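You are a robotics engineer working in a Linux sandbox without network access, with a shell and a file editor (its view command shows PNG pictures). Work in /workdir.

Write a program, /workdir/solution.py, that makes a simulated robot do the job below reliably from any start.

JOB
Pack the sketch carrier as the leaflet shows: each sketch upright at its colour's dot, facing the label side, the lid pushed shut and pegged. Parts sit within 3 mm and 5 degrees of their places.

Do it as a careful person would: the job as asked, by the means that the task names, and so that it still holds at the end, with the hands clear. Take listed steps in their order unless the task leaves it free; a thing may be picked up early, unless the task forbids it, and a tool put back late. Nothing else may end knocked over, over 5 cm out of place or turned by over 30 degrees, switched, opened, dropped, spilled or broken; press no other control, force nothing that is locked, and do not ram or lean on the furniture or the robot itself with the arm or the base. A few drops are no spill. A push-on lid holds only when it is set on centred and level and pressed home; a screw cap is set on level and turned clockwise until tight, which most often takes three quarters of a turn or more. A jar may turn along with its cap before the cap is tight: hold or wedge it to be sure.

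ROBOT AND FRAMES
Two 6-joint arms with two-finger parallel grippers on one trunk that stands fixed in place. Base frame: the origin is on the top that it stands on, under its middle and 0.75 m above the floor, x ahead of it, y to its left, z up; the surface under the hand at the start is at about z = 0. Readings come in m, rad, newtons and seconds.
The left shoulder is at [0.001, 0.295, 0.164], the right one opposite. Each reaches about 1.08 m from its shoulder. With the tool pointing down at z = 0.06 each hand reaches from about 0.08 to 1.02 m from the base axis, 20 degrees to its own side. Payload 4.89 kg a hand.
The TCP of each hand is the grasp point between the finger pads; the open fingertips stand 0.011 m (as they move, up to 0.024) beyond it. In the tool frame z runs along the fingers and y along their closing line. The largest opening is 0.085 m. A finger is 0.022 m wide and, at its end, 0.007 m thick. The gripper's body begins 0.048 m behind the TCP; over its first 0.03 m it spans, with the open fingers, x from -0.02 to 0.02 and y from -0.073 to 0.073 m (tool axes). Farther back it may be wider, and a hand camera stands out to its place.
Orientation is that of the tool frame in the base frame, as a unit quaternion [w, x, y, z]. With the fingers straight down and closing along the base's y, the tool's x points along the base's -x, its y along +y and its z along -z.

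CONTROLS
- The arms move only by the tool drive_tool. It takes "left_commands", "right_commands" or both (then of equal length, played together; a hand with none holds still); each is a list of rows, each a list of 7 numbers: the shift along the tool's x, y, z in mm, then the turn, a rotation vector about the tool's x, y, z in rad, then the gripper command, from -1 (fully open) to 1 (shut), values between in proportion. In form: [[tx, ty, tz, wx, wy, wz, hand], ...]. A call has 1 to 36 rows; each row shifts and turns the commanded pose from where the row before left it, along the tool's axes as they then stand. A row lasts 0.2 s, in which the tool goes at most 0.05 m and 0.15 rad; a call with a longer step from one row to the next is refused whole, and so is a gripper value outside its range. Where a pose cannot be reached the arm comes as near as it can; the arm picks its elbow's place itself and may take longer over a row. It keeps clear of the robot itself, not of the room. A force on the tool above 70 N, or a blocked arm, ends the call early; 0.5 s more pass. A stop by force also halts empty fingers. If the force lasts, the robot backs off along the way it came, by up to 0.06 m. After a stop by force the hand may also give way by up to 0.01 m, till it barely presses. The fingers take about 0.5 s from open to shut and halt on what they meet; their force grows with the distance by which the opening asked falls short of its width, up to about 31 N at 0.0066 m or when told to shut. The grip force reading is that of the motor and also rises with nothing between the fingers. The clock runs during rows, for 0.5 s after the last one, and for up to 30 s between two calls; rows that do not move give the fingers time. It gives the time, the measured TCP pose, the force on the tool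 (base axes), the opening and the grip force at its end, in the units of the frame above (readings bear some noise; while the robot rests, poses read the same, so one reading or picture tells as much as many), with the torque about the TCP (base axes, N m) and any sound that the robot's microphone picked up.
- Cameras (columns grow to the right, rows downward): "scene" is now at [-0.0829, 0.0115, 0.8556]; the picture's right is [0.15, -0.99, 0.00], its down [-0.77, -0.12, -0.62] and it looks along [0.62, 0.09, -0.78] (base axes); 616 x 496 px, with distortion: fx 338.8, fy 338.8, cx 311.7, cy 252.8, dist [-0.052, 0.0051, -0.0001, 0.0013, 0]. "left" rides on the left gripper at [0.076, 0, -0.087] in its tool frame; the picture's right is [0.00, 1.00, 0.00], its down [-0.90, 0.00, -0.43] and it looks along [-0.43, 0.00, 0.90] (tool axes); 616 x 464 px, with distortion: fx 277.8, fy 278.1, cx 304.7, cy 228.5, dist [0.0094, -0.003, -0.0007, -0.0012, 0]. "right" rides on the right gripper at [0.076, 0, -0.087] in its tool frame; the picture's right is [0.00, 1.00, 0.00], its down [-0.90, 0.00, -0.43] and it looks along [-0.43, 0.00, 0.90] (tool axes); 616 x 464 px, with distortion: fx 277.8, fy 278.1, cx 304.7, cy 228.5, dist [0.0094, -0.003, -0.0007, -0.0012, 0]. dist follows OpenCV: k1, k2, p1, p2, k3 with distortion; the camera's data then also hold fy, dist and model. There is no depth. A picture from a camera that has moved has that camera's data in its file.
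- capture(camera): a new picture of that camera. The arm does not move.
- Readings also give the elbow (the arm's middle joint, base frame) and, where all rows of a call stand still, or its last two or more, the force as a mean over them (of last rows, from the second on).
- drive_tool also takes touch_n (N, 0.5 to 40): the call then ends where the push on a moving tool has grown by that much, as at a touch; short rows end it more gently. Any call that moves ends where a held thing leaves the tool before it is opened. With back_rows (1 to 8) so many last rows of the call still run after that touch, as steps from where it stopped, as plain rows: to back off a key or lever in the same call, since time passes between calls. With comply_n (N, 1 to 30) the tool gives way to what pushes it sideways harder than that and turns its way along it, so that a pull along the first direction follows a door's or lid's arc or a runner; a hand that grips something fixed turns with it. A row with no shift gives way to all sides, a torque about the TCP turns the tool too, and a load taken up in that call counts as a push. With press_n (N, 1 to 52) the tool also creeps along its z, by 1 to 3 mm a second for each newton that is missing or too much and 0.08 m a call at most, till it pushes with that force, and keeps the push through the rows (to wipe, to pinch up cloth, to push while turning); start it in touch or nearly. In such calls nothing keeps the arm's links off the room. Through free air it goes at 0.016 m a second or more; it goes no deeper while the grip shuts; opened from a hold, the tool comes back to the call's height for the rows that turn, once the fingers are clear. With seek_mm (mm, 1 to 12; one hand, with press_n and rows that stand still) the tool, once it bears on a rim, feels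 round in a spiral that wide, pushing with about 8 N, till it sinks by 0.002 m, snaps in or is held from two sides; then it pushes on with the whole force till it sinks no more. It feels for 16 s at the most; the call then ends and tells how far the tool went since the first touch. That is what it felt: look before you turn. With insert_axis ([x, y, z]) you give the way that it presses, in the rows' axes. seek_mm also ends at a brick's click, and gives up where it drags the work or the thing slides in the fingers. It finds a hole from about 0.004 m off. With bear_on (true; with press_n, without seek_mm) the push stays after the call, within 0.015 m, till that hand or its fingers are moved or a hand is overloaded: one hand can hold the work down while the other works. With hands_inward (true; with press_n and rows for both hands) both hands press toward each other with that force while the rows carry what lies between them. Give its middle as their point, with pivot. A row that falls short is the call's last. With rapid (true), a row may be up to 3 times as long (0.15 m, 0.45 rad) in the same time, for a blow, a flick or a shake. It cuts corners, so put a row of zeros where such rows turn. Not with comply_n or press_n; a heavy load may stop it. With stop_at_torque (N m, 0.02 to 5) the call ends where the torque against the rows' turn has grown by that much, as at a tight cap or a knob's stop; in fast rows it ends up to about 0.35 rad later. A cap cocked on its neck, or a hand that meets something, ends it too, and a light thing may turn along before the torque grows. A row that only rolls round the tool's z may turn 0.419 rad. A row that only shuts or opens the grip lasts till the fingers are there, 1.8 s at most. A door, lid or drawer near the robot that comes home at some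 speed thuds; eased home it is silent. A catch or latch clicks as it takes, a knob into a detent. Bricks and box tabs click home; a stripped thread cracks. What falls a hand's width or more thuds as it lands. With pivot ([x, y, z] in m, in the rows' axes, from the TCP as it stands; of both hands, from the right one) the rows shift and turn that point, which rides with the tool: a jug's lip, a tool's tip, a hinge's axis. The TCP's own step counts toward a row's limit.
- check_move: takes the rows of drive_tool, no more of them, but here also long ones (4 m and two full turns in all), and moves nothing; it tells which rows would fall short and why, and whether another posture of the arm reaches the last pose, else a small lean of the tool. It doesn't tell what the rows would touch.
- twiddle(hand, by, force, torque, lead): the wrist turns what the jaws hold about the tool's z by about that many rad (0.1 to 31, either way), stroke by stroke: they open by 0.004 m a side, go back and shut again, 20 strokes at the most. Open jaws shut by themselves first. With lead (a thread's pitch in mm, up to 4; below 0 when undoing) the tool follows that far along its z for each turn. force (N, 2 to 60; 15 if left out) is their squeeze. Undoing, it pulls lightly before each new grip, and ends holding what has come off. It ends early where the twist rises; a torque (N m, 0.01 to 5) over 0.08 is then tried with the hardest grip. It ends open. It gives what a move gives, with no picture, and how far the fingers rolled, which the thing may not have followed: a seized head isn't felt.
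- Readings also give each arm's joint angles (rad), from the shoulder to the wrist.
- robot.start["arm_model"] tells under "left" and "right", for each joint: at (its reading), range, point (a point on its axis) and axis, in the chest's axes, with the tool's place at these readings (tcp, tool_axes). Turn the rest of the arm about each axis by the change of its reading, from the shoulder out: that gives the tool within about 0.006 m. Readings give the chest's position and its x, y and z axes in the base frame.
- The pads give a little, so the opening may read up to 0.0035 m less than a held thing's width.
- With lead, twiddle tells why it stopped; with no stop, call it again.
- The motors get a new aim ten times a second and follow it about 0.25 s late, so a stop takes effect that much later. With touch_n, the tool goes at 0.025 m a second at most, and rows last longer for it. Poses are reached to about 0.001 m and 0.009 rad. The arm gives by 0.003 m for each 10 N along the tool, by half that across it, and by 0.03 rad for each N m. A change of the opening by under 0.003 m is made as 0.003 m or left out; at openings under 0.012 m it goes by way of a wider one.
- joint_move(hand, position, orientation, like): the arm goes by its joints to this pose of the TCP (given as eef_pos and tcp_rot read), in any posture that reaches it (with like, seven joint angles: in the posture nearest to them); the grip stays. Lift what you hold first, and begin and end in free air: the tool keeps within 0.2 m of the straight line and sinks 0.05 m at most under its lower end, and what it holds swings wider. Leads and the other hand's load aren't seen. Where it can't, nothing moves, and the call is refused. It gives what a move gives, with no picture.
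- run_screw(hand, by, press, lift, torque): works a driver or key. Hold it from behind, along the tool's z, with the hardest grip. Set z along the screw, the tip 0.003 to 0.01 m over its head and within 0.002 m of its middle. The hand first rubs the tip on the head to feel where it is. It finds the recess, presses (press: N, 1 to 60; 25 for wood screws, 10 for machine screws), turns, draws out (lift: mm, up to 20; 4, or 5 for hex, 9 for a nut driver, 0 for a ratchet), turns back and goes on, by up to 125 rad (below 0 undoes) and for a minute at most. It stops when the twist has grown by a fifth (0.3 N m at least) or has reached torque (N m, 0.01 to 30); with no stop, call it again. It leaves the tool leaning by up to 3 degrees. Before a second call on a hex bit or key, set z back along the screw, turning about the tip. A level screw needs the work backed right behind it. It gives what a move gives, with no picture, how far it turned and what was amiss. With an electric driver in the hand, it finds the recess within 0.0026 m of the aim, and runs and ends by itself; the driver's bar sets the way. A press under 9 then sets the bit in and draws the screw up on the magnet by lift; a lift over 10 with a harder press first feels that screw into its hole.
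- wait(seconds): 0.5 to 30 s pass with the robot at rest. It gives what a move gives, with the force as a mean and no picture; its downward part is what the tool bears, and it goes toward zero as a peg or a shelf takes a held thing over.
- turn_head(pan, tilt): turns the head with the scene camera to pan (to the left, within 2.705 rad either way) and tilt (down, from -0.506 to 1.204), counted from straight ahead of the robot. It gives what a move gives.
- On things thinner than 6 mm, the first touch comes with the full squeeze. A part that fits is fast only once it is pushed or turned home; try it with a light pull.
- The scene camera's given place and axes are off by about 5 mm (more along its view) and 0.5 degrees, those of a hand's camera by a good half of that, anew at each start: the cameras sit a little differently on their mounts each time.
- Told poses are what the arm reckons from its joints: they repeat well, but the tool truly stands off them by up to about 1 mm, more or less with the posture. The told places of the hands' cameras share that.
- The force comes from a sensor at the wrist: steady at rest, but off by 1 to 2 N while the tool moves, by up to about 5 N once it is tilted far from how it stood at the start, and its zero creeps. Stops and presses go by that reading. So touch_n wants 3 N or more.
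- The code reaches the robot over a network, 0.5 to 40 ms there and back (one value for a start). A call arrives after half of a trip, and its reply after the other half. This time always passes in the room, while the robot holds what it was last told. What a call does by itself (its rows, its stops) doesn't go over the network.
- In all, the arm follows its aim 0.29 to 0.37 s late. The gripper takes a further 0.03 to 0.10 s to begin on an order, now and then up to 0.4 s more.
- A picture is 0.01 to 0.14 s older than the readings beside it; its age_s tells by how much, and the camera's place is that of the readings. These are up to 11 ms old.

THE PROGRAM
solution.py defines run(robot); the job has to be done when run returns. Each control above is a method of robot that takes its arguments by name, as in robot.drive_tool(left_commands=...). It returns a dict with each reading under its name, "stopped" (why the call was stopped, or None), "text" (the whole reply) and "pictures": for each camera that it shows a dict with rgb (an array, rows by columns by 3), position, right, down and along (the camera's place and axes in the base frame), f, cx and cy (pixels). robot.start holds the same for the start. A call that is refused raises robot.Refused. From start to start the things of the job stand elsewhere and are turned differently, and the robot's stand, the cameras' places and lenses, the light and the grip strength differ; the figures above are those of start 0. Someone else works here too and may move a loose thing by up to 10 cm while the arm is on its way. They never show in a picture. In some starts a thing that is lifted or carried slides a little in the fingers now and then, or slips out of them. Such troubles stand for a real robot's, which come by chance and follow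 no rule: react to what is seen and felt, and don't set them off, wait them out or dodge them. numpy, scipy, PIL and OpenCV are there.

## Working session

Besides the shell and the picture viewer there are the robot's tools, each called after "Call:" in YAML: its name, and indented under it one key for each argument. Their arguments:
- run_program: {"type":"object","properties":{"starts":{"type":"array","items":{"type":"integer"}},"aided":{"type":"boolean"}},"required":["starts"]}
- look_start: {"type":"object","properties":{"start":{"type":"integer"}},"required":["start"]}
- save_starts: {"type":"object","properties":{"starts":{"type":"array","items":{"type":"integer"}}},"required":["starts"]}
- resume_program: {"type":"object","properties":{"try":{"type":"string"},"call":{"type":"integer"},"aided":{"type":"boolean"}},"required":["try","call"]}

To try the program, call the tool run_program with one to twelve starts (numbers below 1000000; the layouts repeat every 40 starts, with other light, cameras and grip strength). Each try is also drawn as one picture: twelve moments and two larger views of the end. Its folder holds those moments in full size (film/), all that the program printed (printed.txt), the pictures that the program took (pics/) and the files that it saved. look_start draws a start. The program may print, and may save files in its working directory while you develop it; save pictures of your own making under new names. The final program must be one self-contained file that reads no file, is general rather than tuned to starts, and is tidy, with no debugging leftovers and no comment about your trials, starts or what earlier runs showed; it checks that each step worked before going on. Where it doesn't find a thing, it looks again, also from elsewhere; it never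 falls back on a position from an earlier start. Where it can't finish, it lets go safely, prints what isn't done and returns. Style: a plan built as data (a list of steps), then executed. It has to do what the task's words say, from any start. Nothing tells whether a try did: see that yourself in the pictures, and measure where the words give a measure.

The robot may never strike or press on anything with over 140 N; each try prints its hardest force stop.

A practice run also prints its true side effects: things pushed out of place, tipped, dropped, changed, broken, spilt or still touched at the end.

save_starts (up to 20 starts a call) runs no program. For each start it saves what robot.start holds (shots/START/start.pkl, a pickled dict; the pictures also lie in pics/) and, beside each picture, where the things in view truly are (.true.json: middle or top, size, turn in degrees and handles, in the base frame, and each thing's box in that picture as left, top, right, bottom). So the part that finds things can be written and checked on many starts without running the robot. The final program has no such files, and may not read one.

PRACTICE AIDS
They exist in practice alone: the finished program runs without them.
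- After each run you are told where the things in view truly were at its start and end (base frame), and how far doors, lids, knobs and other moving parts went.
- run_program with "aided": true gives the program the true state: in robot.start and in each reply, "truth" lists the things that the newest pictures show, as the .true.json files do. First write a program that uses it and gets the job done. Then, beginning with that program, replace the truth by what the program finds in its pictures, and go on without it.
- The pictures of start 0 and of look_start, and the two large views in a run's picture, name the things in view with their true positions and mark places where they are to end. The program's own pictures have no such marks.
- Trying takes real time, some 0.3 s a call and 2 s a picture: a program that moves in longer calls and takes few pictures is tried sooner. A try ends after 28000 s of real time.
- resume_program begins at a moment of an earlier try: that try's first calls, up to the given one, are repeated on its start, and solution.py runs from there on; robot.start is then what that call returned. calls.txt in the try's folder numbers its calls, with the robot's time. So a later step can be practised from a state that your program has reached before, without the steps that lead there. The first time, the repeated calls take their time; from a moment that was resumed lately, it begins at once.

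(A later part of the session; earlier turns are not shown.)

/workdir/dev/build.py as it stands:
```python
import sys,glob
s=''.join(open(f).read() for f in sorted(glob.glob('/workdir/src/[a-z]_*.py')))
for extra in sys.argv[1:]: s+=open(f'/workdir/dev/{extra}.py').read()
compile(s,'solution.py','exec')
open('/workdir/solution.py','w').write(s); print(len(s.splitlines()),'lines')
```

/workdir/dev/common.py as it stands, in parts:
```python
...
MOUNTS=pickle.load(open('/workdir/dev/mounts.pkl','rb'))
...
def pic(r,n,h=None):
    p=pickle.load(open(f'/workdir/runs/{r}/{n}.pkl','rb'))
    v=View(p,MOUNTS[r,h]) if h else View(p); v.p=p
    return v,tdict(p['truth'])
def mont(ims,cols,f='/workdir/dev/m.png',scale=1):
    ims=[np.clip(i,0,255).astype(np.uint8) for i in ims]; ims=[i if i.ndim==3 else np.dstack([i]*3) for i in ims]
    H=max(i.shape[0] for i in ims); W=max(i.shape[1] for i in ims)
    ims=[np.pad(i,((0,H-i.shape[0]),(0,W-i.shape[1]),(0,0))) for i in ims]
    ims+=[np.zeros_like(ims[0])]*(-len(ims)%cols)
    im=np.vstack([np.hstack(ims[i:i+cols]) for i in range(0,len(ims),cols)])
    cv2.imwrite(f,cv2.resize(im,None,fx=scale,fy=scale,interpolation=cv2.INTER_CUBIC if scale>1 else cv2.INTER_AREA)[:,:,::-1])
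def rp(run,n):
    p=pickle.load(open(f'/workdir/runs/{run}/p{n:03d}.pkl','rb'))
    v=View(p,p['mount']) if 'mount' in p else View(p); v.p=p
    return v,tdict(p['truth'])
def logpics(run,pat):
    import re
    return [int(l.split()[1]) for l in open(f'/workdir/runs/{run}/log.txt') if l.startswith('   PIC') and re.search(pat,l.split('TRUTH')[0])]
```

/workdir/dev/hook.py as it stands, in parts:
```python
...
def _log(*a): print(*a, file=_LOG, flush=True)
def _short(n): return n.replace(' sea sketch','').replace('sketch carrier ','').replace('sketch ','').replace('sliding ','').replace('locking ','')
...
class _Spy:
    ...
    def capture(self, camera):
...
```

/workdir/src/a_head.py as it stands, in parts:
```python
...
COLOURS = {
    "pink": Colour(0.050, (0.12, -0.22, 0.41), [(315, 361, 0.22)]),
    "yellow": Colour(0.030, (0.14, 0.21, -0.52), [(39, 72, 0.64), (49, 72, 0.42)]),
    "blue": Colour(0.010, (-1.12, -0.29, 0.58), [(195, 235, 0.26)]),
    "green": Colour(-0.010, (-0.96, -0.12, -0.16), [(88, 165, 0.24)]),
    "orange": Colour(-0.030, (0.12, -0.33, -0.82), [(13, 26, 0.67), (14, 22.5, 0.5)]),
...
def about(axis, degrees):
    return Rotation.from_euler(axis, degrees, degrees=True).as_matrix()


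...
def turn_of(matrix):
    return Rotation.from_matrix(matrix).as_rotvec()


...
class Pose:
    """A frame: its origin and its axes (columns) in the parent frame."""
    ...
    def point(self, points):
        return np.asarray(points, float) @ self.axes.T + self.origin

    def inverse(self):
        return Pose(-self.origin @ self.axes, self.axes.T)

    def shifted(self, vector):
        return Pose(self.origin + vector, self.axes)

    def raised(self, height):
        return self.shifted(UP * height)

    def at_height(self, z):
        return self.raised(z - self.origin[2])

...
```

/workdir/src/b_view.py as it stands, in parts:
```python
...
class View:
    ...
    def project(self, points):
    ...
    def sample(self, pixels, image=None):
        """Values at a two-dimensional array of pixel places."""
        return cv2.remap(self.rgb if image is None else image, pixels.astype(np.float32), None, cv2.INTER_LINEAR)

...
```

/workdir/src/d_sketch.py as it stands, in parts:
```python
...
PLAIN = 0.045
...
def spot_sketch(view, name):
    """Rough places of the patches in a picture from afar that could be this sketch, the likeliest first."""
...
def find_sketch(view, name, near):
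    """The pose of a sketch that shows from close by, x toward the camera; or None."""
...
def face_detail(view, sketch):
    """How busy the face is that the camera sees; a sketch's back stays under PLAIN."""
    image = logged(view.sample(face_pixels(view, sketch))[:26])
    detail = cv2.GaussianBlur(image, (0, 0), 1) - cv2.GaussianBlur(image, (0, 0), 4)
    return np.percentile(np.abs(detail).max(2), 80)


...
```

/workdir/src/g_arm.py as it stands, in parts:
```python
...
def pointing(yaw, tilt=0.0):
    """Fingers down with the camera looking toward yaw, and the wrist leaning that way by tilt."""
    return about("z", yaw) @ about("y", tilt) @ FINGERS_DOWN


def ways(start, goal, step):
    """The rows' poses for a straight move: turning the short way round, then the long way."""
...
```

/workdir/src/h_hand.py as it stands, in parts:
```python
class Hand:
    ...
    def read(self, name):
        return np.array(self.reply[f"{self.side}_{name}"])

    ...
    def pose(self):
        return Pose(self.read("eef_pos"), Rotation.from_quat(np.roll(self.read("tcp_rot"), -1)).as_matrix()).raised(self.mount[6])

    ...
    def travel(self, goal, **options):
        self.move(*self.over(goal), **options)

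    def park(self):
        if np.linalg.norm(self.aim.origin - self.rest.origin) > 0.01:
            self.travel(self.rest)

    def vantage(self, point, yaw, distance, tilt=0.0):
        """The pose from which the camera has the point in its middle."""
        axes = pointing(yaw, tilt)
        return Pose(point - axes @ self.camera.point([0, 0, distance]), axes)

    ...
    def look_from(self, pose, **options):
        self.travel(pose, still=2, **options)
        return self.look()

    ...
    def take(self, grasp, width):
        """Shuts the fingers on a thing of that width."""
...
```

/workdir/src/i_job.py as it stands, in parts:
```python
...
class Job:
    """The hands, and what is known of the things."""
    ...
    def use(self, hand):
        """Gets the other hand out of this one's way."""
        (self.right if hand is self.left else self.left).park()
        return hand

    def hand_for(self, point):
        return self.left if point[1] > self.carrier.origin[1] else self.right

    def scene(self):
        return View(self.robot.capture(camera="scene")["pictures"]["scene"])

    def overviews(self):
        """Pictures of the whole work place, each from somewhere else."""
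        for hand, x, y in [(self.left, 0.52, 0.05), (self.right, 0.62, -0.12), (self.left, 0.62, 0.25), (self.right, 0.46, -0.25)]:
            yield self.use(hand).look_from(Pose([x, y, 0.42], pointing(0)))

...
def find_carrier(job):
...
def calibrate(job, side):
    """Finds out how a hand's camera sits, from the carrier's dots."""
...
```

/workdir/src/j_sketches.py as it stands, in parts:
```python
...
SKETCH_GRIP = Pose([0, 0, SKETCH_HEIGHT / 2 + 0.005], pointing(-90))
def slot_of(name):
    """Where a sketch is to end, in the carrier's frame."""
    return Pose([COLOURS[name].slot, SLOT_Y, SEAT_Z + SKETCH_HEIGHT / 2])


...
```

```bash
cd /workdir; cut -c1-230 runs/019_start17/log.txt | tail -n +10 | grep -v "^op" | awk 'NR<70' | cut -c1-190
```

```text
  22.7 l  [465.3 200.1  92.9] e[-0.2  0.  -0. ] r[ 0.1  0.1 -0.2] F[-0.3 -0.3  0.2] gap60.4  
  24.0 l  [465.3 200.1 192.9] e[-0.3  0.6 -0.2] r[ 0.1  0.1 -0.2] F[-0.6 -0.6 -0.7] gap60.4  
  26.9 l  [360. 340. 380.] e[-0.8  0.3 -0.3] r[-0.2 -0.2 -0. ] F[ 0.1 -0.7  0.5] gap60.4  
   PIC 2 scene  TRUTH green [486. 200.  12.] y89.0 t90; leaflet [223. 144. 133.] y96.0 t0
green {'name': 'green sea sketch', 'centre': [0.486, 0.2, 0.012], 'size': [0.125, 0.003, 0.09], 'yaw': 89.0, 'tilt': 90, 'foot_top_z': [0.011, 0.014]}
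  33.3 l  [514.8 245.   60. ] e[ 0.3 -0.7  0.3] r[-0.   0.1  0. ] F[ 0.2 -0.2  0.8] gap85.1  
  38.3 l  [514.8 245.   15. ] e[ 0.7 -0.7  5.7] r[-0.   0.1  0. ] F[ 0.  -0.4  1.7] gap85.1 TOUCH 
  39.2 l  [515.5 244.3  21.9] e[-0.2  0.  -0.3] r[-0.1 -0.1  0. ] F[-0.2 -0.3  0.8] gap85.1  
  40.4 l  [515.5 244.3  23.4] e[-0.1  0.2 -0. ] r[-0.1 -0.1  0. ] F[-0.1 -0.4  0.5] gap81.2  
  41.5 l  [515.5 244.3  24.9] e[ 0.   0.3 -0.2] r[-0.1 -0.1  0. ] F[-0.1 -0.3  0.3] gap77.2  
  42.6 l  [515.5 244.3  26.2] e[ 0.   0.2 -0.5] r[-0.1 -0.1  0. ] F[-0.1  0.   0.3] gap73.3  
  43.7 l  [515.5 244.3  27.3] e[-0.2  0.3  0.1] r[-0.1 -0.1  0. ] F[ 0.2 -0.1  0.1] gap69.3  
   PIC 3 left  TRUTH pink [ 560. -220.   56.] y90.0 t0; yellow [450. 355.  56.] y90.0 t0; blue [ 450. -220.   56.] y90.0 t0; green [486. 199.  12.] y89.0 t90; orange [ 670. -220.   56.] y90.
  46.0 l  [515.5 244.3  67.3] e[-0.3  0.4  0.1] r[-0.1 -0.1  0. ] F[ 0.3 -0.2 -0.2] gap69.3  
   PIC 4 left  TRUTH 
  48.4 l  [515.4 244.5  29.4] e[0.1 0.  0.2] r[-0.  -0.1  0. ] F[ 0.2 -0.4  0.5] gap69.3  
  49.9 l  [515.4 244.5  29.5] e[ 0.1 -0.   0. ] r[-0.  -0.1  0. ] F[ 0.3 -0.4  0.5] gap85.1  
  51.2 l  [515.4 244.5 129.5] e[-0.6 -0.1  0. ] r[-0.1 -0.2  0. ] F[ 0.2  0.  -0.1] gap85.1  
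  57.0 l  [360. 340. 380.] e[0.4 0.8 0. ] r[ 0.1 -0.1 -0.3] F[ 0.2 -0.4  0.3] gap85.1  
   PIC 5 scene  TRUTH 
green {'name': 'green sea sketch', 'centre': [0.486, 0.199, 0.012], 'size': [0.125, 0.003, 0.09], 'yaw': 89.0, 'tilt': 90, 'foot_top_z': [0.011, 0.014]}
  63.3 l  [522. 251.  60.] e[ 0.2 -0.1  0.2] r[-0.2  0.2  0.2] F[ 0.1 -0.1  0.6] gap85.1  
  68.3 l  [522. 251.  15.] e[0.6 0.3 5.6] r[-0.   0.1  0. ] F[ 0.3 -0.1  1.4] gap85.1 TOUCH 
  69.2 l  [522.6 251.3  21.8] e[-0.2  0.1 -0.1] r[-0.1 -0.1  0. ] F[0.  0.  0.2] gap85.1  
  70.3 l  [522.6 251.3  23.3] e[-0.1  0.3  0.1] r[-0.1 -0.1  0. ] F[0.  0.1 0.2] gap81.2  
  71.4 l  [522.6 251.3  24.8] e[-0.4  0.2  0. ] r[-0.1 -0.1  0. ] F[0.4 0.  0.2] gap77.2  
  72.5 l  [522.6 251.3  26.1] e[-0.4  0.1 -0.2] r[-0.1 -0.1  0. ] F[ 0.1 -0.2  0. ] gap73.3  
  73.7 l  [522.6 251.3  27.2] e[-0.2  0.  -0.3] r[-0.1 -0.1  0. ] F[ 0.4 -0.1 -0.1] gap69.3  
  74.8 l  [522.6 251.3  28.3] e[-0.6  0.  -0.4] r[-0.1 -0.1  0. ] F[ 0.2 -0.1  0.1] gap65.3  
  76.1 l  [522.6 251.3  29.2] e[-0.4  0.2 -0.5] r[-0.1 -0.1  0. ] F[0.4 0.2 0.1] gap61.1  
  77.4 l  [522.6 251.3  30. ] e[-0.5  0.3 -0.1] r[-0.1 -0.1  0. ] F[-0.1  0.3 -0.1] gap57.1  
  78.7 l  [522.6 251.3  30.8] e[-0.2  0.  -0.1] r[-0.1 -0.1  0. ] F[-0.3 -0.1 -0.2] gap53.1  
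  79.8 l  [522.6 251.3  31.4] e[-0.4  0.   0.4] r[-0.1 -0.1  0. ] F[ 0.  -0.2  0.3] gap49.2  
  81.0 l  [522.6 251.3  32. ] e[-0.4  0.  -0.2] r[-0.1 -0.1  0. ] F[ 0.3 -0.2  0.2] gap45.2  
  82.3 l  [522.6 251.3  32.6] e[-0.3  0.   0.1] r[-0.1 -0.1  0. ] F[0.  0.  0.2] gap41.3  
  83.4 l  [522.6 251.3  33.1] e[-0.3  0.  -0.4] r[-0.1 -0.1  0. ] F[-0.1  0.   0. ] gap37.3  
  84.7 l  [522.6 251.3  33.5] e[-0.5  0.  -0.2] r[-0.1 -0.1  0. ] F[0.1 0.2 0.2] gap33.3  
   PIC 6 left  TRUTH green [480. 192.  12.] y89.0 t90
  87.1 l  [522.6 251.3  73.5] e[-0.2  0.   0.3] r[-0.1 -0.1  0. ] F[ 0.1  0.  -0.3] gap33.3  
   PIC 7 left  TRUTH 
  89.4 l  [522.5 251.3  35.7] e[-0.2  0.   0.1] r[-0.  -0.1  0. ] F[0.1 0.  1.4] gap33.3  
  91.1 l  [522.4 251.3  35.7] e[-0.1  0.  -0. ] r[-0.  -0.1  0. ] F[0.2 0.1 1.2] gap85.1  
  92.4 l  [522.4 251.3 135.7] e[-0.3  0.  -0. ] r[-0.  -0.1  0. ] F[-0.2  0.1  0. ] gap85.1  
  98.2 l  [360. 340. 380.] e[-0.2 -0.3 -0.4] r[ 0.1 -0.2 -0.3] F[ 0.5 -0.4  0.2] gap85.1  
   PIC 8 scene  TRUTH 
green {'name': 'green sea sketch', 'centre': [0.48, 0.192, 0.012], 'size': [0.125, 0.003, 0.09], 'yaw': 89.0, 'tilt': 90, 'foot_top_z': [0.011, 0.014]}
 104.5 l  [507.  235.3  60. ] e[0.1 0.9 0.3] r[0.3 0.1 0. ] F[ 0.7 -0.2  0.3] gap85.1  
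 109.6 l  [507.  235.3  15. ] e[1.1 0.7 5.8] r[0.1 0.  0. ] F[ 0.  -0.1  1.3] gap85.1 TOUCH 
 110.5 l  [508.1 236.   22. ] e[-0.1  0.  -0.6] r[0.1 0.  0. ] F[ 0.2 -0.4  0.3] gap85.1  
 111.6 l  [508.1 236.   23.5] e[ 0.1  0.9 -0.4] r[0.1 0.  0. ] F[ 0.1 -0.1  0.1] gap81.2  
 112.8 l  [508.1 236.   25. ] e[-0.7  0.7  0. ] r[0.1 0.  0. ] F[ 0.3 -0.1 -0.2] gap77.2  
 113.9 l  [508.1 236.   26.3] e[-0.1  0.7 -0.1] r[0.1 0.  0. ] F[ 0.5 -0.1  0. ] gap73.3  
 115.7 l  [508.1 236.   27.4] e[-0.3  0.8  0.2] r[0.3 0.2 0. ] F[0.3 0.  1.7] gap69.6  
 117.5 l  [508.1 236.   28.5] e[0.  0.6 1.3] r[0.3 0.2 0. ] F[ 0.2 -0.4  5.6] gap65.7  
 119.5 l  [508.1 236.   29.4] e[-0.3  1.2  1.1] r[ 0.3 -0.  -0. ] F[-1.8  2.5  7.4] gap62.7  
 122.0 l  [508.1 236.   30.2] e[0.2 0.  2.9] r[-0.2  0.2  0.1] F[0.5 0.  5.2] gap52.1 stopped in row 2 (left hand): the held thing left the tool; the commanded pose is now the  
```

```bash
cd /workdir; cat > dev/exp_drops.py <<'EOF'

def _truth(job, name, cam="scene"):
    for t in job.robot.capture(camera=cam)["truth"]:
        if name in t["name"]: return t
def _carry_and_drop(h, goals, steps, share):
    poses = [h.aim]
    for g, s in zip(goals, steps):
        poses += next(ways(poses[-1], g, s))
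    n = max(3, int(round(share * (len(poses) - 1))))
    poses = poses[:n + 3]
    rows = []
    for i, (a, b) in enumerate(zip(poses, poses[1:])):
        r = a.inverse() * b
        rows.append([*(1000 * r.origin), *turn_of(r.axes), 1.0 if i < n else 0.75])
    rows += [[0] * 6 + [0.75]] * 3
    h.reply = h.robot.drive_tool(**{f"{h.side}_commands": np.array(rows, float).tolist()})
    h.aim, h.opening, h.picked_at = h.pose, 0.02, None
    return n, len(poses)
def _exp(robot):
    job = Job(robot)
    find_carrier(job); calibrate(job, "left"); calibrate(job, "right")
    rng = np.random.default_rng(int(abs(job.left.mount[0]) * 1e9))
    T = {_short(t["name"]): t for t in robot.start["truth"]}
    for name in COLOURS:
        t = T.get(name) or _truth(job, name)
        if t is None: continue
        c = np.array(t["centre"]); h = job.use(job.hand_for(c))
        try:
            g = Pose(c + [0.001, 0, 0]) * SKETCH_GRIP
            h.travel(g.raised(0.06), opening=0.04); h.take(g, 0.003)
            hover = job.carrier * slot_of(name).shifted([0, -0.010, 0.128]) * SKETCH_GRIP
            share = rng.uniform(0.25, 1.0)
            _log("DROP", name, _carry_and_drop(h, [h.aim.at_height(0.24), hover], [0.025, 0.045], share))
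            h.look_from(Pose(h.aim.origin + [0, -0.03, 0], pointing(-90)).at_height(0.3), opening=0.085)
        except Trouble as e: _log("TROUBLE", e)
    job.left.park(); job.right.park(); job.scene()
    for v in job.overviews(): pass
    job.right.park()
def run(robot): _exp(_Spy(robot))
EOF
python3 dev/build.py hook exp_drops
```

```text
1478 lines
```

Call:
run_program:
  starts: [0,3,5,12,20,26]
  aided: true

```text
start 0: the program ran to its end; ended at 167 s after 89 calls; force stops 0; side effects: none; picture: runs/020_start0/film.png
truly, at the start (base frame, m): pink sea sketch middle [0.561, -0.22, 0.056], turned 90.0 degrees; yellow sea sketch middle [0.451, 0.355, 0.056], turned 90.0 degrees; blue sea sketch middle [0.451, -0.22, 0.056], turned 90.0 degrees; green sea sketch middle [0.561, 0.355, 0.056], turned 90.0 degrees; orange sea sketch middle [0.671, -0.22, 0.056], turned 90.0 degrees; purple sea sketch middle [0.671, 0.355, 0.056], turned 90.0 degrees; sliding lid middle [0.638, 0.186, 0.023], turned 90.0 degrees; locking peg middle [0.62, -0.08, 0.027], turned 16.0 degrees; sketch carrier middle [0.515, 0.006, 0.065], turned 90.0 degrees; sketch carrier work board middle [0.55, 0.05, 0.015], turned 90.0 degrees; sketch carrier leaflet middle [0.232, -0.02, 0.133], turned 101.0 degrees
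truly, at the end (base frame, m): pink sea sketch middle [0.56, -0.221, 0.056], turned 90.0 degrees; yellow sea sketch middle [0.45, 0.357, 0.056], turned 90.0 degrees; blue sea sketch middle [0.452, -0.224, 0.056], turned 90.0 degrees; green sea sketch middle [0.504, 0.317, 0.025], turned 91.0 degrees; orange sea sketch middle [0.668, -0.239, 0.056], turned 90.0 degrees; purple sea sketch middle [0.469, 0.01, 0.116], turned 108.0 degrees; sliding lid middle [0.638, 0.186, 0.023], turned 90.0 degrees; locking peg middle [0.62, -0.08, 0.027], turned 16.0 degrees

start 3: the program ran to its end; ended at 162 s after 89 calls; force stops 0; side effects: none; picture: runs/020_start3/film.png
truly, at the start (base frame, m): pink sea sketch middle [0.561, -0.22, 0.056], turned 90.0 degrees; yellow sea sketch middle [0.451, 0.355, 0.056], turned 90.0 degrees; blue sea sketch middle [0.451, -0.22, 0.056], turned 90.0 degrees; green sea sketch middle [0.561, 0.355, 0.056], turned 90.0 degrees; orange sea sketch middle [0.671, -0.22, 0.056], turned 90.0 degrees; purple sea sketch middle [0.671, 0.355, 0.056], turned 90.0 degrees; sliding lid middle [0.638, 0.186, 0.023], turned 90.0 degrees; locking peg middle [0.653, -0.124, 0.027], turned 125.0 degrees; sketch carrier middle [0.515, 0.006, 0.065], turned 90.0 degrees; sketch carrier work board middle [0.55, 0.05, 0.015], turned 90.0 degrees; sketch carrier leaflet middle [0.245, -0.01, 0.133], turned 94.0 degrees
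truly, at the end (base frame, m): pink sea sketch middle [0.558, -0.177, 0.056], turned 90.0 degrees; yellow sea sketch middle [0.508, 0.318, 0.021], turned 90.0 degrees; blue sea sketch middle [0.45, -0.222, 0.056], turned 91.0 degrees; green sea sketch middle [0.479, 0.161, 0.012], turned 91.0 degrees; orange sea sketch middle [0.502, -0.008, 0.127], turned 94.0 degrees; purple sea sketch middle [0.668, 0.345, 0.056], turned 90.0 degrees; sliding lid middle [0.638, 0.186, 0.023], turned 90.0 degrees; locking peg middle [0.653, -0.124, 0.027], turned 125.0 degrees

start 5: the program ran to its end; ended at 165 s after 89 calls; force stops 0; side effects: none; picture: runs/020_start5/film.png
truly, at the start (base frame, m): pink sea sketch middle [0.561, -0.22, 0.056], turned 90.0 degrees; yellow sea sketch middle [0.451, 0.355, 0.056], turned 90.0 degrees; blue sea sketch middle [0.451, -0.22, 0.056], turned 90.0 degrees; green sea sketch middle [0.561, 0.355, 0.056], turned 90.0 degrees; orange sea sketch middle [0.671, -0.22, 0.056], turned 90.0 degrees; purple sea sketch middle [0.671, 0.355, 0.056], turned 90.0 degrees; sliding lid middle [0.638, 0.186, 0.023], turned 90.0 degrees; locking peg middle [0.627, -0.118, 0.027], turned 137.0 degrees; sketch carrier middle [0.515, 0.006, 0.065], turned 90.0 degrees; sketch carrier work board middle [0.55, 0.05, 0.015], turned 90.0 degrees; sketch carrier leaflet middle [0.225, -0.001, 0.133], turned 96.0 degrees
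truly, at the end (base frame, m): pink sea sketch middle [0.562, -0.221, 0.056], turned 90.0 degrees; yellow sea sketch middle [0.533, 0.229, 0.014], turned 91.0 degrees; blue sea sketch middle [0.512, -0.175, 0.022], turned 90.0 degrees; green sea sketch middle [0.511, 0.358, 0.022], turned 93.0 degrees; orange sea sketch middle [0.67, -0.219, 0.056], turned 90.0 degrees; purple sea sketch middle [0.608, 0.299, 0.024], turned 89.0 degrees; sliding lid middle [0.638, 0.186, 0.023], turned 90.0 degrees; locking peg middle [0.627, -0.118, 0.027], turned 137.0 degrees

start 12: the program ran to its end; ended at 166 s after 89 calls; force stops 0; side effects: none; picture: runs/020_start12/film.png
truly, at the start (base frame, m): pink sea sketch middle [0.561, -0.22, 0.056], turned 90.0 degrees; yellow sea sketch middle [0.451, 0.355, 0.056], turned 90.0 degrees; blue sea sketch middle [0.451, -0.22, 0.056], turned 90.0 degrees; green sea sketch middle [0.561, 0.355, 0.056], turned 90.0 degrees; orange sea sketch middle [0.671, -0.22, 0.056], turned 90.0 degrees; purple sea sketch middle [0.671, 0.355, 0.056], turned 90.0 degrees; sliding lid middle [0.604, 0.195, 0.023], turned 176.0 degrees; locking peg middle [0.687, -0.084, 0.027], turned 171.0 degrees; sketch carrier middle [0.515, 0.006, 0.065], turned 90.0 degrees; sketch carrier work board middle [0.55, 0.05, 0.015], turned 90.0 degrees; sketch carrier leaflet middle [0.226, 0.073, 0.133], turned 82.0 degrees
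truly, at the end (base frame, m): pink sea sketch middle [0.508, -0.221, 0.021], turned 90.0 degrees; yellow sea sketch middle [0.464, 0.329, 0.03], turned 74.0 degrees; blue sea sketch middle [0.366, -0.217, 0.009], turned 89.0 degrees; green sea sketch middle [0.528, 0.359, 0.03], turned 89.0 degrees; orange sea sketch middle [0.585, -0.152, 0.025], turned 98.0 degrees; purple sea sketch middle [0.625, 0.355, 0.023], turned 91.0 degrees; sliding lid middle [0.604, 0.195, 0.023], turned 176.0 degrees; locking peg middle [0.687, -0.084, 0.027], turned 171.0 degrees; sketch carrier leaflet middle [0.226, 0.073, 0.133], turned 82.0 degrees

start 20: the program ran to its end; ended at 171 s after 89 calls; force stops 0; side effects: none; picture: runs/020_start20/film.png
truly, at the start (base frame, m): pink sea sketch middle [0.611, -0.32, 0.056], turned 90.0 degrees; yellow sea sketch middle [0.501, 0.255, 0.056], turned 90.0 degrees; blue sea sketch middle [0.501, -0.32, 0.056], turned 90.0 degrees; green sea sketch middle [0.611, 0.255, 0.056], turned 90.0 degrees; orange sea sketch middle [0.721, -0.32, 0.056], turned 90.0 degrees; purple sea sketch middle [0.721, 0.255, 0.056], turned 90.0 degrees; sliding lid middle [0.688, 0.086, 0.023], turned 90.0 degrees; locking peg middle [0.778, -0.164, 0.016], turned 15.0 degrees; sketch carrier middle [0.565, -0.094, 0.065], turned 90.0 degrees; sketch carrier work board middle [0.6, -0.05, 0.015], turned 90.0 degrees; sketch carrier leaflet middle [0.287, -0.142, 0.133], turned 89.0 degrees
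truly, at the end (base frame, m): pink sea sketch middle [0.571, -0.238, 0.012], turned -169.0 degrees; yellow sea sketch middle [0.647, 0.049, 0.025], turned -114.0 degrees; blue sea sketch middle [0.498, -0.317, 0.055], turned 90.0 degrees; green sea sketch middle [0.61, 0.234, 0.056], turned 90.0 degrees; orange sea sketch middle [0.526, -0.2, 0.114], turned 81.0 degrees; purple sea sketch middle [0.581, 0.087, 0.026], turned 145.0 degrees; sliding lid middle [0.688, 0.087, 0.023], turned 90.0 degrees; locking peg middle [0.778, -0.164, 0.016], turned 15.0 degrees; sketch carrier leaflet middle [0.287, -0.142, 0.133], turned 89.0 degrees

start 26: the program ran to its end; ended at 162 s after 89 calls; force stops 0; side effects: none; picture: runs/020_start26/film.png
truly, at the start (base frame, m): pink sea sketch middle [0.561, -0.27, 0.056], turned 90.0 degrees; yellow sea sketch middle [0.451, 0.305, 0.056], turned 90.0 degrees; blue sea sketch middle [0.451, -0.27, 0.056], turned 90.0 degrees; green sea sketch middle [0.561, 0.305, 0.056], turned 90.0 degrees; orange sea sketch middle [0.671, -0.27, 0.056], turned 90.0 degrees; purple sea sketch middle [0.671, 0.305, 0.056], turned 90.0 degrees; sliding lid middle [0.638, 0.136, 0.023], turned 90.0 degrees; locking peg middle [0.672, -0.155, 0.027], turned 59.0 degrees; sketch carrier middle [0.515, -0.044, 0.065], turned 90.0 degrees; sketch carrier leaflet middle [0.243, 0.094, 0.133], turned 92.0 degrees; sketch carrier work board middle [0.55, 0.0, 0.015], turned 90.0 degrees
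truly, at the end (base frame, m): pink sea sketch middle [0.558, -0.262, 0.056], turned 90.0 degrees; yellow sea sketch middle [0.448, 0.304, 0.056], turned 90.0 degrees; blue sea sketch middle [0.448, -0.213, 0.027], turned -158.0 degrees; green sea sketch middle [0.463, 0.167, 0.012], turned 164.0 degrees; orange sea sketch middle [0.47, -0.06, 0.119], turned 54.0 degrees; purple sea sketch middle [0.52, 0.153, 0.016], turned 95.0 degrees; sliding lid middle [0.638, 0.136, 0.023], turned 90.0 degrees; locking peg middle [0.672, -0.155, 0.027], turned 59.0 degrees; sketch carrier leaflet middle [0.243, 0.094, 0.133], turned 92.0 degrees
```

```bash
cd /workdir/dev; cat > t_drops.py <<'EOF'
from common import *
ims=[]
for s in (0,3,5,12,20,26):
    r=f'020_start{s}'; ns=logpics(r,'overviews')+logpics(r,'^   PIC \d+ \w+  TRUTH|^   PIC \d+ \w+  ')
    n=max(int(os.path.basename(f)[1:4]) for f in glob.glob(f'/workdir/runs/{r}/p*.pkl'))
    v,T=rp(r,n-3)
    c=np.array(T['carrier']['centre']) if 'carrier' in T else np.array([0.52,0,0])
    im=v.rgb[:250]
    ims.append(im)
    print(r,n,[l.strip() for l in open(f'/workdir/runs/{r}/log.txt') if l.startswith('DROP')])
mont(ims,2,scale=1.15)
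EOF
python3 t_drops.py
```

```text
020_start0 24 ['DROP pink (4, 7)', 'DROP yellow (5, 8)', 'DROP blue (3, 6)', 'DROP green (7, 10)', 'DROP orange (6, 9)', 'DROP purple (15, 17)']
020_start3 24 ['DROP pink (7, 10)', 'DROP yellow (7, 10)', 'DROP blue (4, 7)', 'DROP green (11, 14)', 'DROP orange (12, 14)', 'DROP purple (6, 9)']
020_start5 24 ['DROP pink (6, 9)', 'DROP yellow (9, 12)', 'DROP blue (7, 10)', 'DROP green (5, 8)', 'DROP orange (5, 8)', 'DROP purple (7, 10)']
020_start12 24 ['DROP pink (3, 6)', 'DROP yellow (7, 10)', 'DROP blue (6, 9)', 'DROP green (5, 8)', 'DROP orange (8, 11)', 'DROP purple (5, 8)']
020_start20 24 ['DROP pink (10, 12)', 'DROP yellow (13, 16)', 'DROP blue (7, 10)', 'DROP green (5, 8)', 'DROP orange (11, 14)', 'DROP purple (11, 14)']
020_start26 24 ['DROP pink (5, 8)', 'DROP yellow (5, 8)', 'DROP blue (9, 12)', 'DROP green (7, 10)', 'DROP orange (13, 14)', 'DROP purple (14, 17)']/workdir/dev/t_drops.py:4: SyntaxWarning: invalid escape sequence '\d'
  r=f'020_start{s}'; ns=logpics(r,'overviews')+logpics(r,'^   PIC \d+ \w+  TRUTH|^   PIC \d+ \w+  ')
```

View /workdir/dev/m.png

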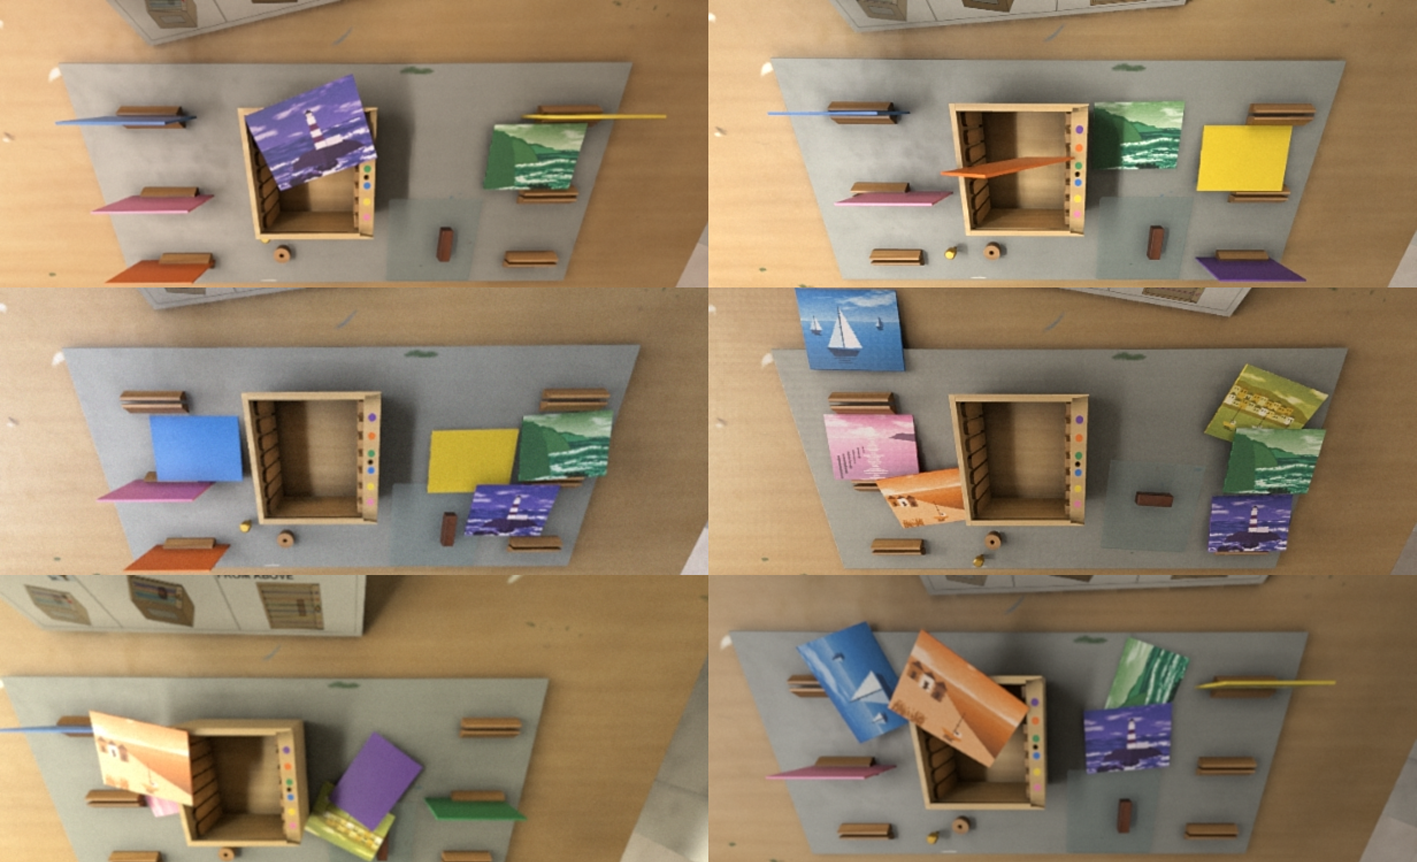

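```bash
cd /workdir/dev; cat > t_fall.py <<'EOF'
from common import *
CASES=[]
for s in (0,3,5,12,20,26):
    r=f'020_start{s}'; n=24
    final={}
    for k in range(1,n+1): final.update(rp(r,k)[1])
    for k in range(14,n+1):
        v,T=rp(r,k)
        for name in COLOURS:
            if name in T and T[name].get('tilt',0)>8: CASES.append((r,k,name,T[name]))
for r,ks in (('017_start21',(34,35,36,38)),('017_start22',(34,35,36,38))):
    for k in ks:
        v,T=rp(r,k)
        if 'orange' in T: CASES.append((r,k,'orange',T['orange']))
if __name__=='__main__':
    faces={}; stats={}
    for r,k,name,t in CASES:
        v,_=rp(r,k); c=np.array(t['centre']); d=np.linalg.norm(c-v.pose.origin)
        spots=spot_sketch(v,name); sp=min([np.linalg.norm((p-c)[:2]) for p in spots[:2]],default=9)
        p=find_sketch(v,name,c) if d<0.6 else None
        stats.setdefault((r,name,t['tilt']),[]).append(f"{k}:{'S' if sp<0.04 else '-'}{'' if p is None else '%.0f'%(1000*np.linalg.norm(p.origin-c))}")
        if p is not None and np.linalg.norm(p.origin-c)<0.004 and face_detail(v,p)>PLAIN and d<faces.get(name,(9,))[0]:
            side=np.sign(p.inverse().point(v.pose.origin)[0])
            a,dn=np.meshgrid(np.arange(-0.0625,0.0625,0.0005),np.arange(-0.045,0.045,0.0005))
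            faces[name]=(d,v.sample(v.project(p.point(np.stack([0*a+side*0.0015,side*a,-dn],-1)))))
    for k,s in stats.items(): print(k,' '.join(s))
    mont([f[1] for f in faces.values()],3,scale=1.3)
EOF
python3 t_fall.py
```

```text
('020_start0', 'green', 88) 17:S 18:- 19:- 20:S 21:S51 22:S 23:-1 24:-
('020_start0', 'purple', 80) 19:-3 20:- 21:S4 22:-77 23:- 24:-19
('020_start3', 'yellow', 79) 15:S1 16:- 17:- 18:- 19:S1 20:S 21:S1 22:S 23:S2 24:-
('020_start3', 'green', 90) 17:S1 18:- 19:S6 20:S 21:S65 22:S 23:S5 24:S
('020_start3', 'orange', 45) 18:S 19:- 20:- 21:S43 22:- 23:S73 24:S2
('020_start5', 'yellow', 87) 15:S2 16:- 17:- 18:- 19:S 20:S 21:S3 22:S 23:S136 24:S
('020_start5', 'blue', 77) 16:S1 17:- 18:S4 19:- 20:S 21:S4 22:S1 23:- 24:S4
('020_start5', 'green', 103) 17:S8 18:- 19:- 20:S 21:S109 22:- 23:S13 24:-
('020_start5', 'purple', 79) 19:S2 20:- 21:S19 22:- 23:S3 24:-
('020_start12', 'pink', 101) 14:S22 15:- 16:-5 17:- 18:-38 19:- 20:S 21:S74 22:S87 23:- 24:S21
('020_start12', 'yellow', 74) 15:S4 16:- 17:S 18:-
('020_start12', 'blue', 99) 16:S3 17:- 18:S78 19:- 20:S 21:S 22:- 23:- 24:S1
('020_start12', 'green', 96) 17:S1 18:-
('020_start12', 'orange', 73) 18:- 19:- 20:- 21:- 22:- 23:- 24:-
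('020_start12', 'yellow', 73) 19:S 20:S 21:S 22:- 23:S 24:-
('020_start12', 'green', 94) 19:S2 20:S 21:S2 22:- 23:S3 24:-
('020_start12', 'purple', 104) 19:S3 20:S 21:S 22:S 23:S10 24:-
('020_start20', 'pink', 76) 14:-29 15:-31 16:- 17:-
('020_start20', 'yellow', 91) 15:- 16:- 17:S72 18:-
('020_start20', 'pink', 90) 18:- 19:- 20:- 21:- 22:- 23:- 24:-
('020_start20', 'orange', 88) 18:- 19:- 20:- 21:- 22:- 23:- 24:-
('020_start20', 'yellow', 90) 19:S2 20:S 21:S3 22:S93 23:- 24:-
('020_start20', 'purple', 77) 19:S2 20:S 21:S2 22:S1 23:S4 24:S
('020_start26', 'blue', 70) 16:S2 17:- 18:S1 19:S 20:S 21:S3 22:S3 23:- 24:S1
('020_start26', 'green', 90) 17:S3 18:- 19:- 20:- 21:- 22:- 23:- 24:-
('020_start26', 'orange', 82) 18:- 19:- 20:- 21:- 22:- 23:- 24:-
('020_start26', 'purple', 91) 19:S8 20:S 21:S125 22:- 23:S3 24:-
('017_start21', 'orange', 101) 34:- 35:- 36:- 38:-
('017_start22', 'orange', 90) 34:- 35:- 36:- 38:-
```

View /workdir/dev/m.png

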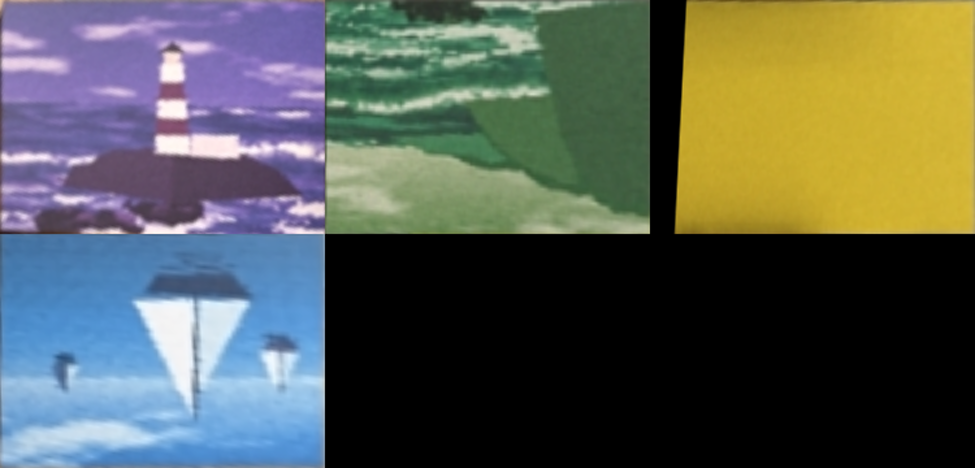

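```bash
cd /workdir/dev; ls ../runs/011_start1 | head -60 | tr '\n' ' '; sed -n 1,30p t_sk3.py; python3 -c "import cv2; print(cv2.__version__)"; nproc
```

```text
back_a.pkl back_a.png back_b.pkl back_b.png blue_a.pkl blue_a.png blue_c.pkl blue_c.png blue_lost.pkl blue_lost.png cal_left_0.pkl cal_left_0.png cal_left_1.pkl cal_left_1.png cal_left_2.pkl cal_left_2.png cal_left_3.pkl cal_left_3.png cal_left_4.pkl cal_left_4.png cal_left_5.pkl cal_left_5.png cal_left_6.pkl cal_left_6.png cal_right_0.pkl cal_right_0.png cal_right_1.pkl cal_right_1.png cal_right_2.pkl cal_right_2.png cal_right_3.pkl cal_right_3.png cal_right_4.pkl cal_right_4.png cal_right_5.pkl cal_right_5.png cal_right_6.pkl cal_right_6.png calls.txt film film.png green_a.pkl green_a.png green_c.pkl green_c.png green_e.pkl green_e.png lid_0.pkl lid_0.png lid_a.pkl lid_a.png lid_b.pkl lid_b.png lid_c.pkl lid_c.png lid_d.pkl lid_d.png lid_e.pkl lid_e.png orange_a.pkl from common import *
bad=0; errs=[]
sets=[(f's{s}',shot(s,'scene'),truth(s),list(COLOURS)) for s in range(40) if os.path.exists(f'/workdir/shots/{s}/start.pkl')]
for r in ('012_start0','012_start3','012_start5'):
    for n in logpics(r,'scene'):
        v,T=rp(r,n); sets.append((f'{r}:{n}',v,T,[c for c in COLOURS if c in T and T[c]['centre'][2]<0.058]))
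for tag,v,T,names in sets:
    out=[]
    for c in names:
        if c not in T: continue
        sp=[p for p in spot_sketch(v,c) if np.linalg.norm(p-np.array([0.55,0,0]))<0.55]
        e=[np.linalg.norm((p-T[c]['centre'])[:2])*1000 for p in sp]
        if e and e[0]<35: errs.append(e[0])
        else: out.append(f'{c}:{np.round(e)}')
    if out: print(tag,out)
print(len(errs),np.percentile(errs,[50,90,100]))
4.12.0
2
```

```bash
cd /workdir/dev; cat > t_face.py <<'EOF'
from common import *
ims=[]; F={}
for r in ('011_start1','011_start3'):
  for name in COLOURS:
    h='left' if name in ('yellow','green','purple') else 'right'
    best=None
    for f in glob.glob(f'/workdir/runs/{r}/{name}_?.pkl'):
        v,T=pic(r,os.path.basename(f)[:-4],h)
        if name not in T: continue
        c=np.array(T[name]['centre']); dx=v.pose.origin[0]-c[0]
        if dx>0.05 and (best is None or dx<best[0]): best=(dx,v,c)
    if best is None: print('none',r,name); continue
    dx,v,c=best; p=Pose(c,about('y',-0))
    print(r,name,(v.pose.origin-c)*1000)
    a,dn=np.meshgrid(np.arange(-0.0625,0.0625,0.0005),np.arange(-0.045,0.045,0.0005))
    ims.append(v.sample(v.project(p.point(np.stack([0*a+0.0015,a,-dn],-1)))))
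    F[r,name]=(v,p)
pickle.dump({k:(v.p,MOUNTS[k[0],'left' if k[1] in ('yellow','green','purple') else 'right'],p.origin) for k,(v,p) in F.items()},open('faces.pkl','wb'))
mont(ims,6,scale=0.9)
EOF
python3 t_face.py
```

```text
none 011_start1 pink
none 011_start1 yellow
011_start1 blue [ 72.55 300.56 268.87]
none 011_start1 green
none 011_start1 orange
none 011_start1 purple
none 011_start3 pink
none 011_start3 yellow
none 011_start3 blue
none 011_start3 green
none 011_start3 orange
none 011_start3 purple
```

View /workdir/dev/m.png

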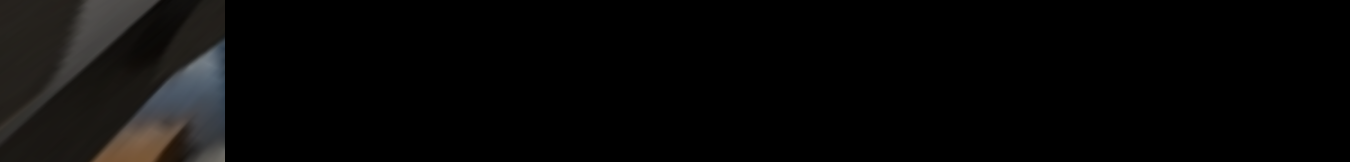

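```bash
cd /workdir; python3 - <<'EOF'
s=open('dev/exp_drops.py').read()
s=s.replace('''            g = Pose(c + [0.001''','''            for side in (-1, 1):
                _log("FACE", name, side); h.look_from(Pose(c + [side * 0.1, -0.03, 0], pointing(-90)).at_height(0.2), opening=0.015)
            g = Pose(c + [0.001''')
s=s.replace('rng.uniform(0.25, 1.0)','rng.uniform(0.42, 1.0)')
s=s.replace('''            h.look_from(Pose(h.aim.origin + [0, -0.03, 0], pointing(-90)).at_height(0.3), opening=0.085)
''','''            _log("WIDE", name); h.look_from(Pose([job.carrier.origin[0] + 0.03, job.carrier.origin[1] + (0.12 if h is job.left else -0.18), 0.38], pointing(-90)), opening=0.015)
            c = np.array(_T[name]["centre"])
            if _T[name]["tilt"] > 8:
                yaw = 90 if c[1] > job.carrier.origin[1] else -90
                _log("CLOSE", name); h.look_from(h.vantage(c, yaw, 0.25, 10), opening=0.015)
''')
open('dev/exp_drops2.py','w').write(s)
EOF
python3 dev/build.py hook exp_drops2
```

```text
1484 lines
```

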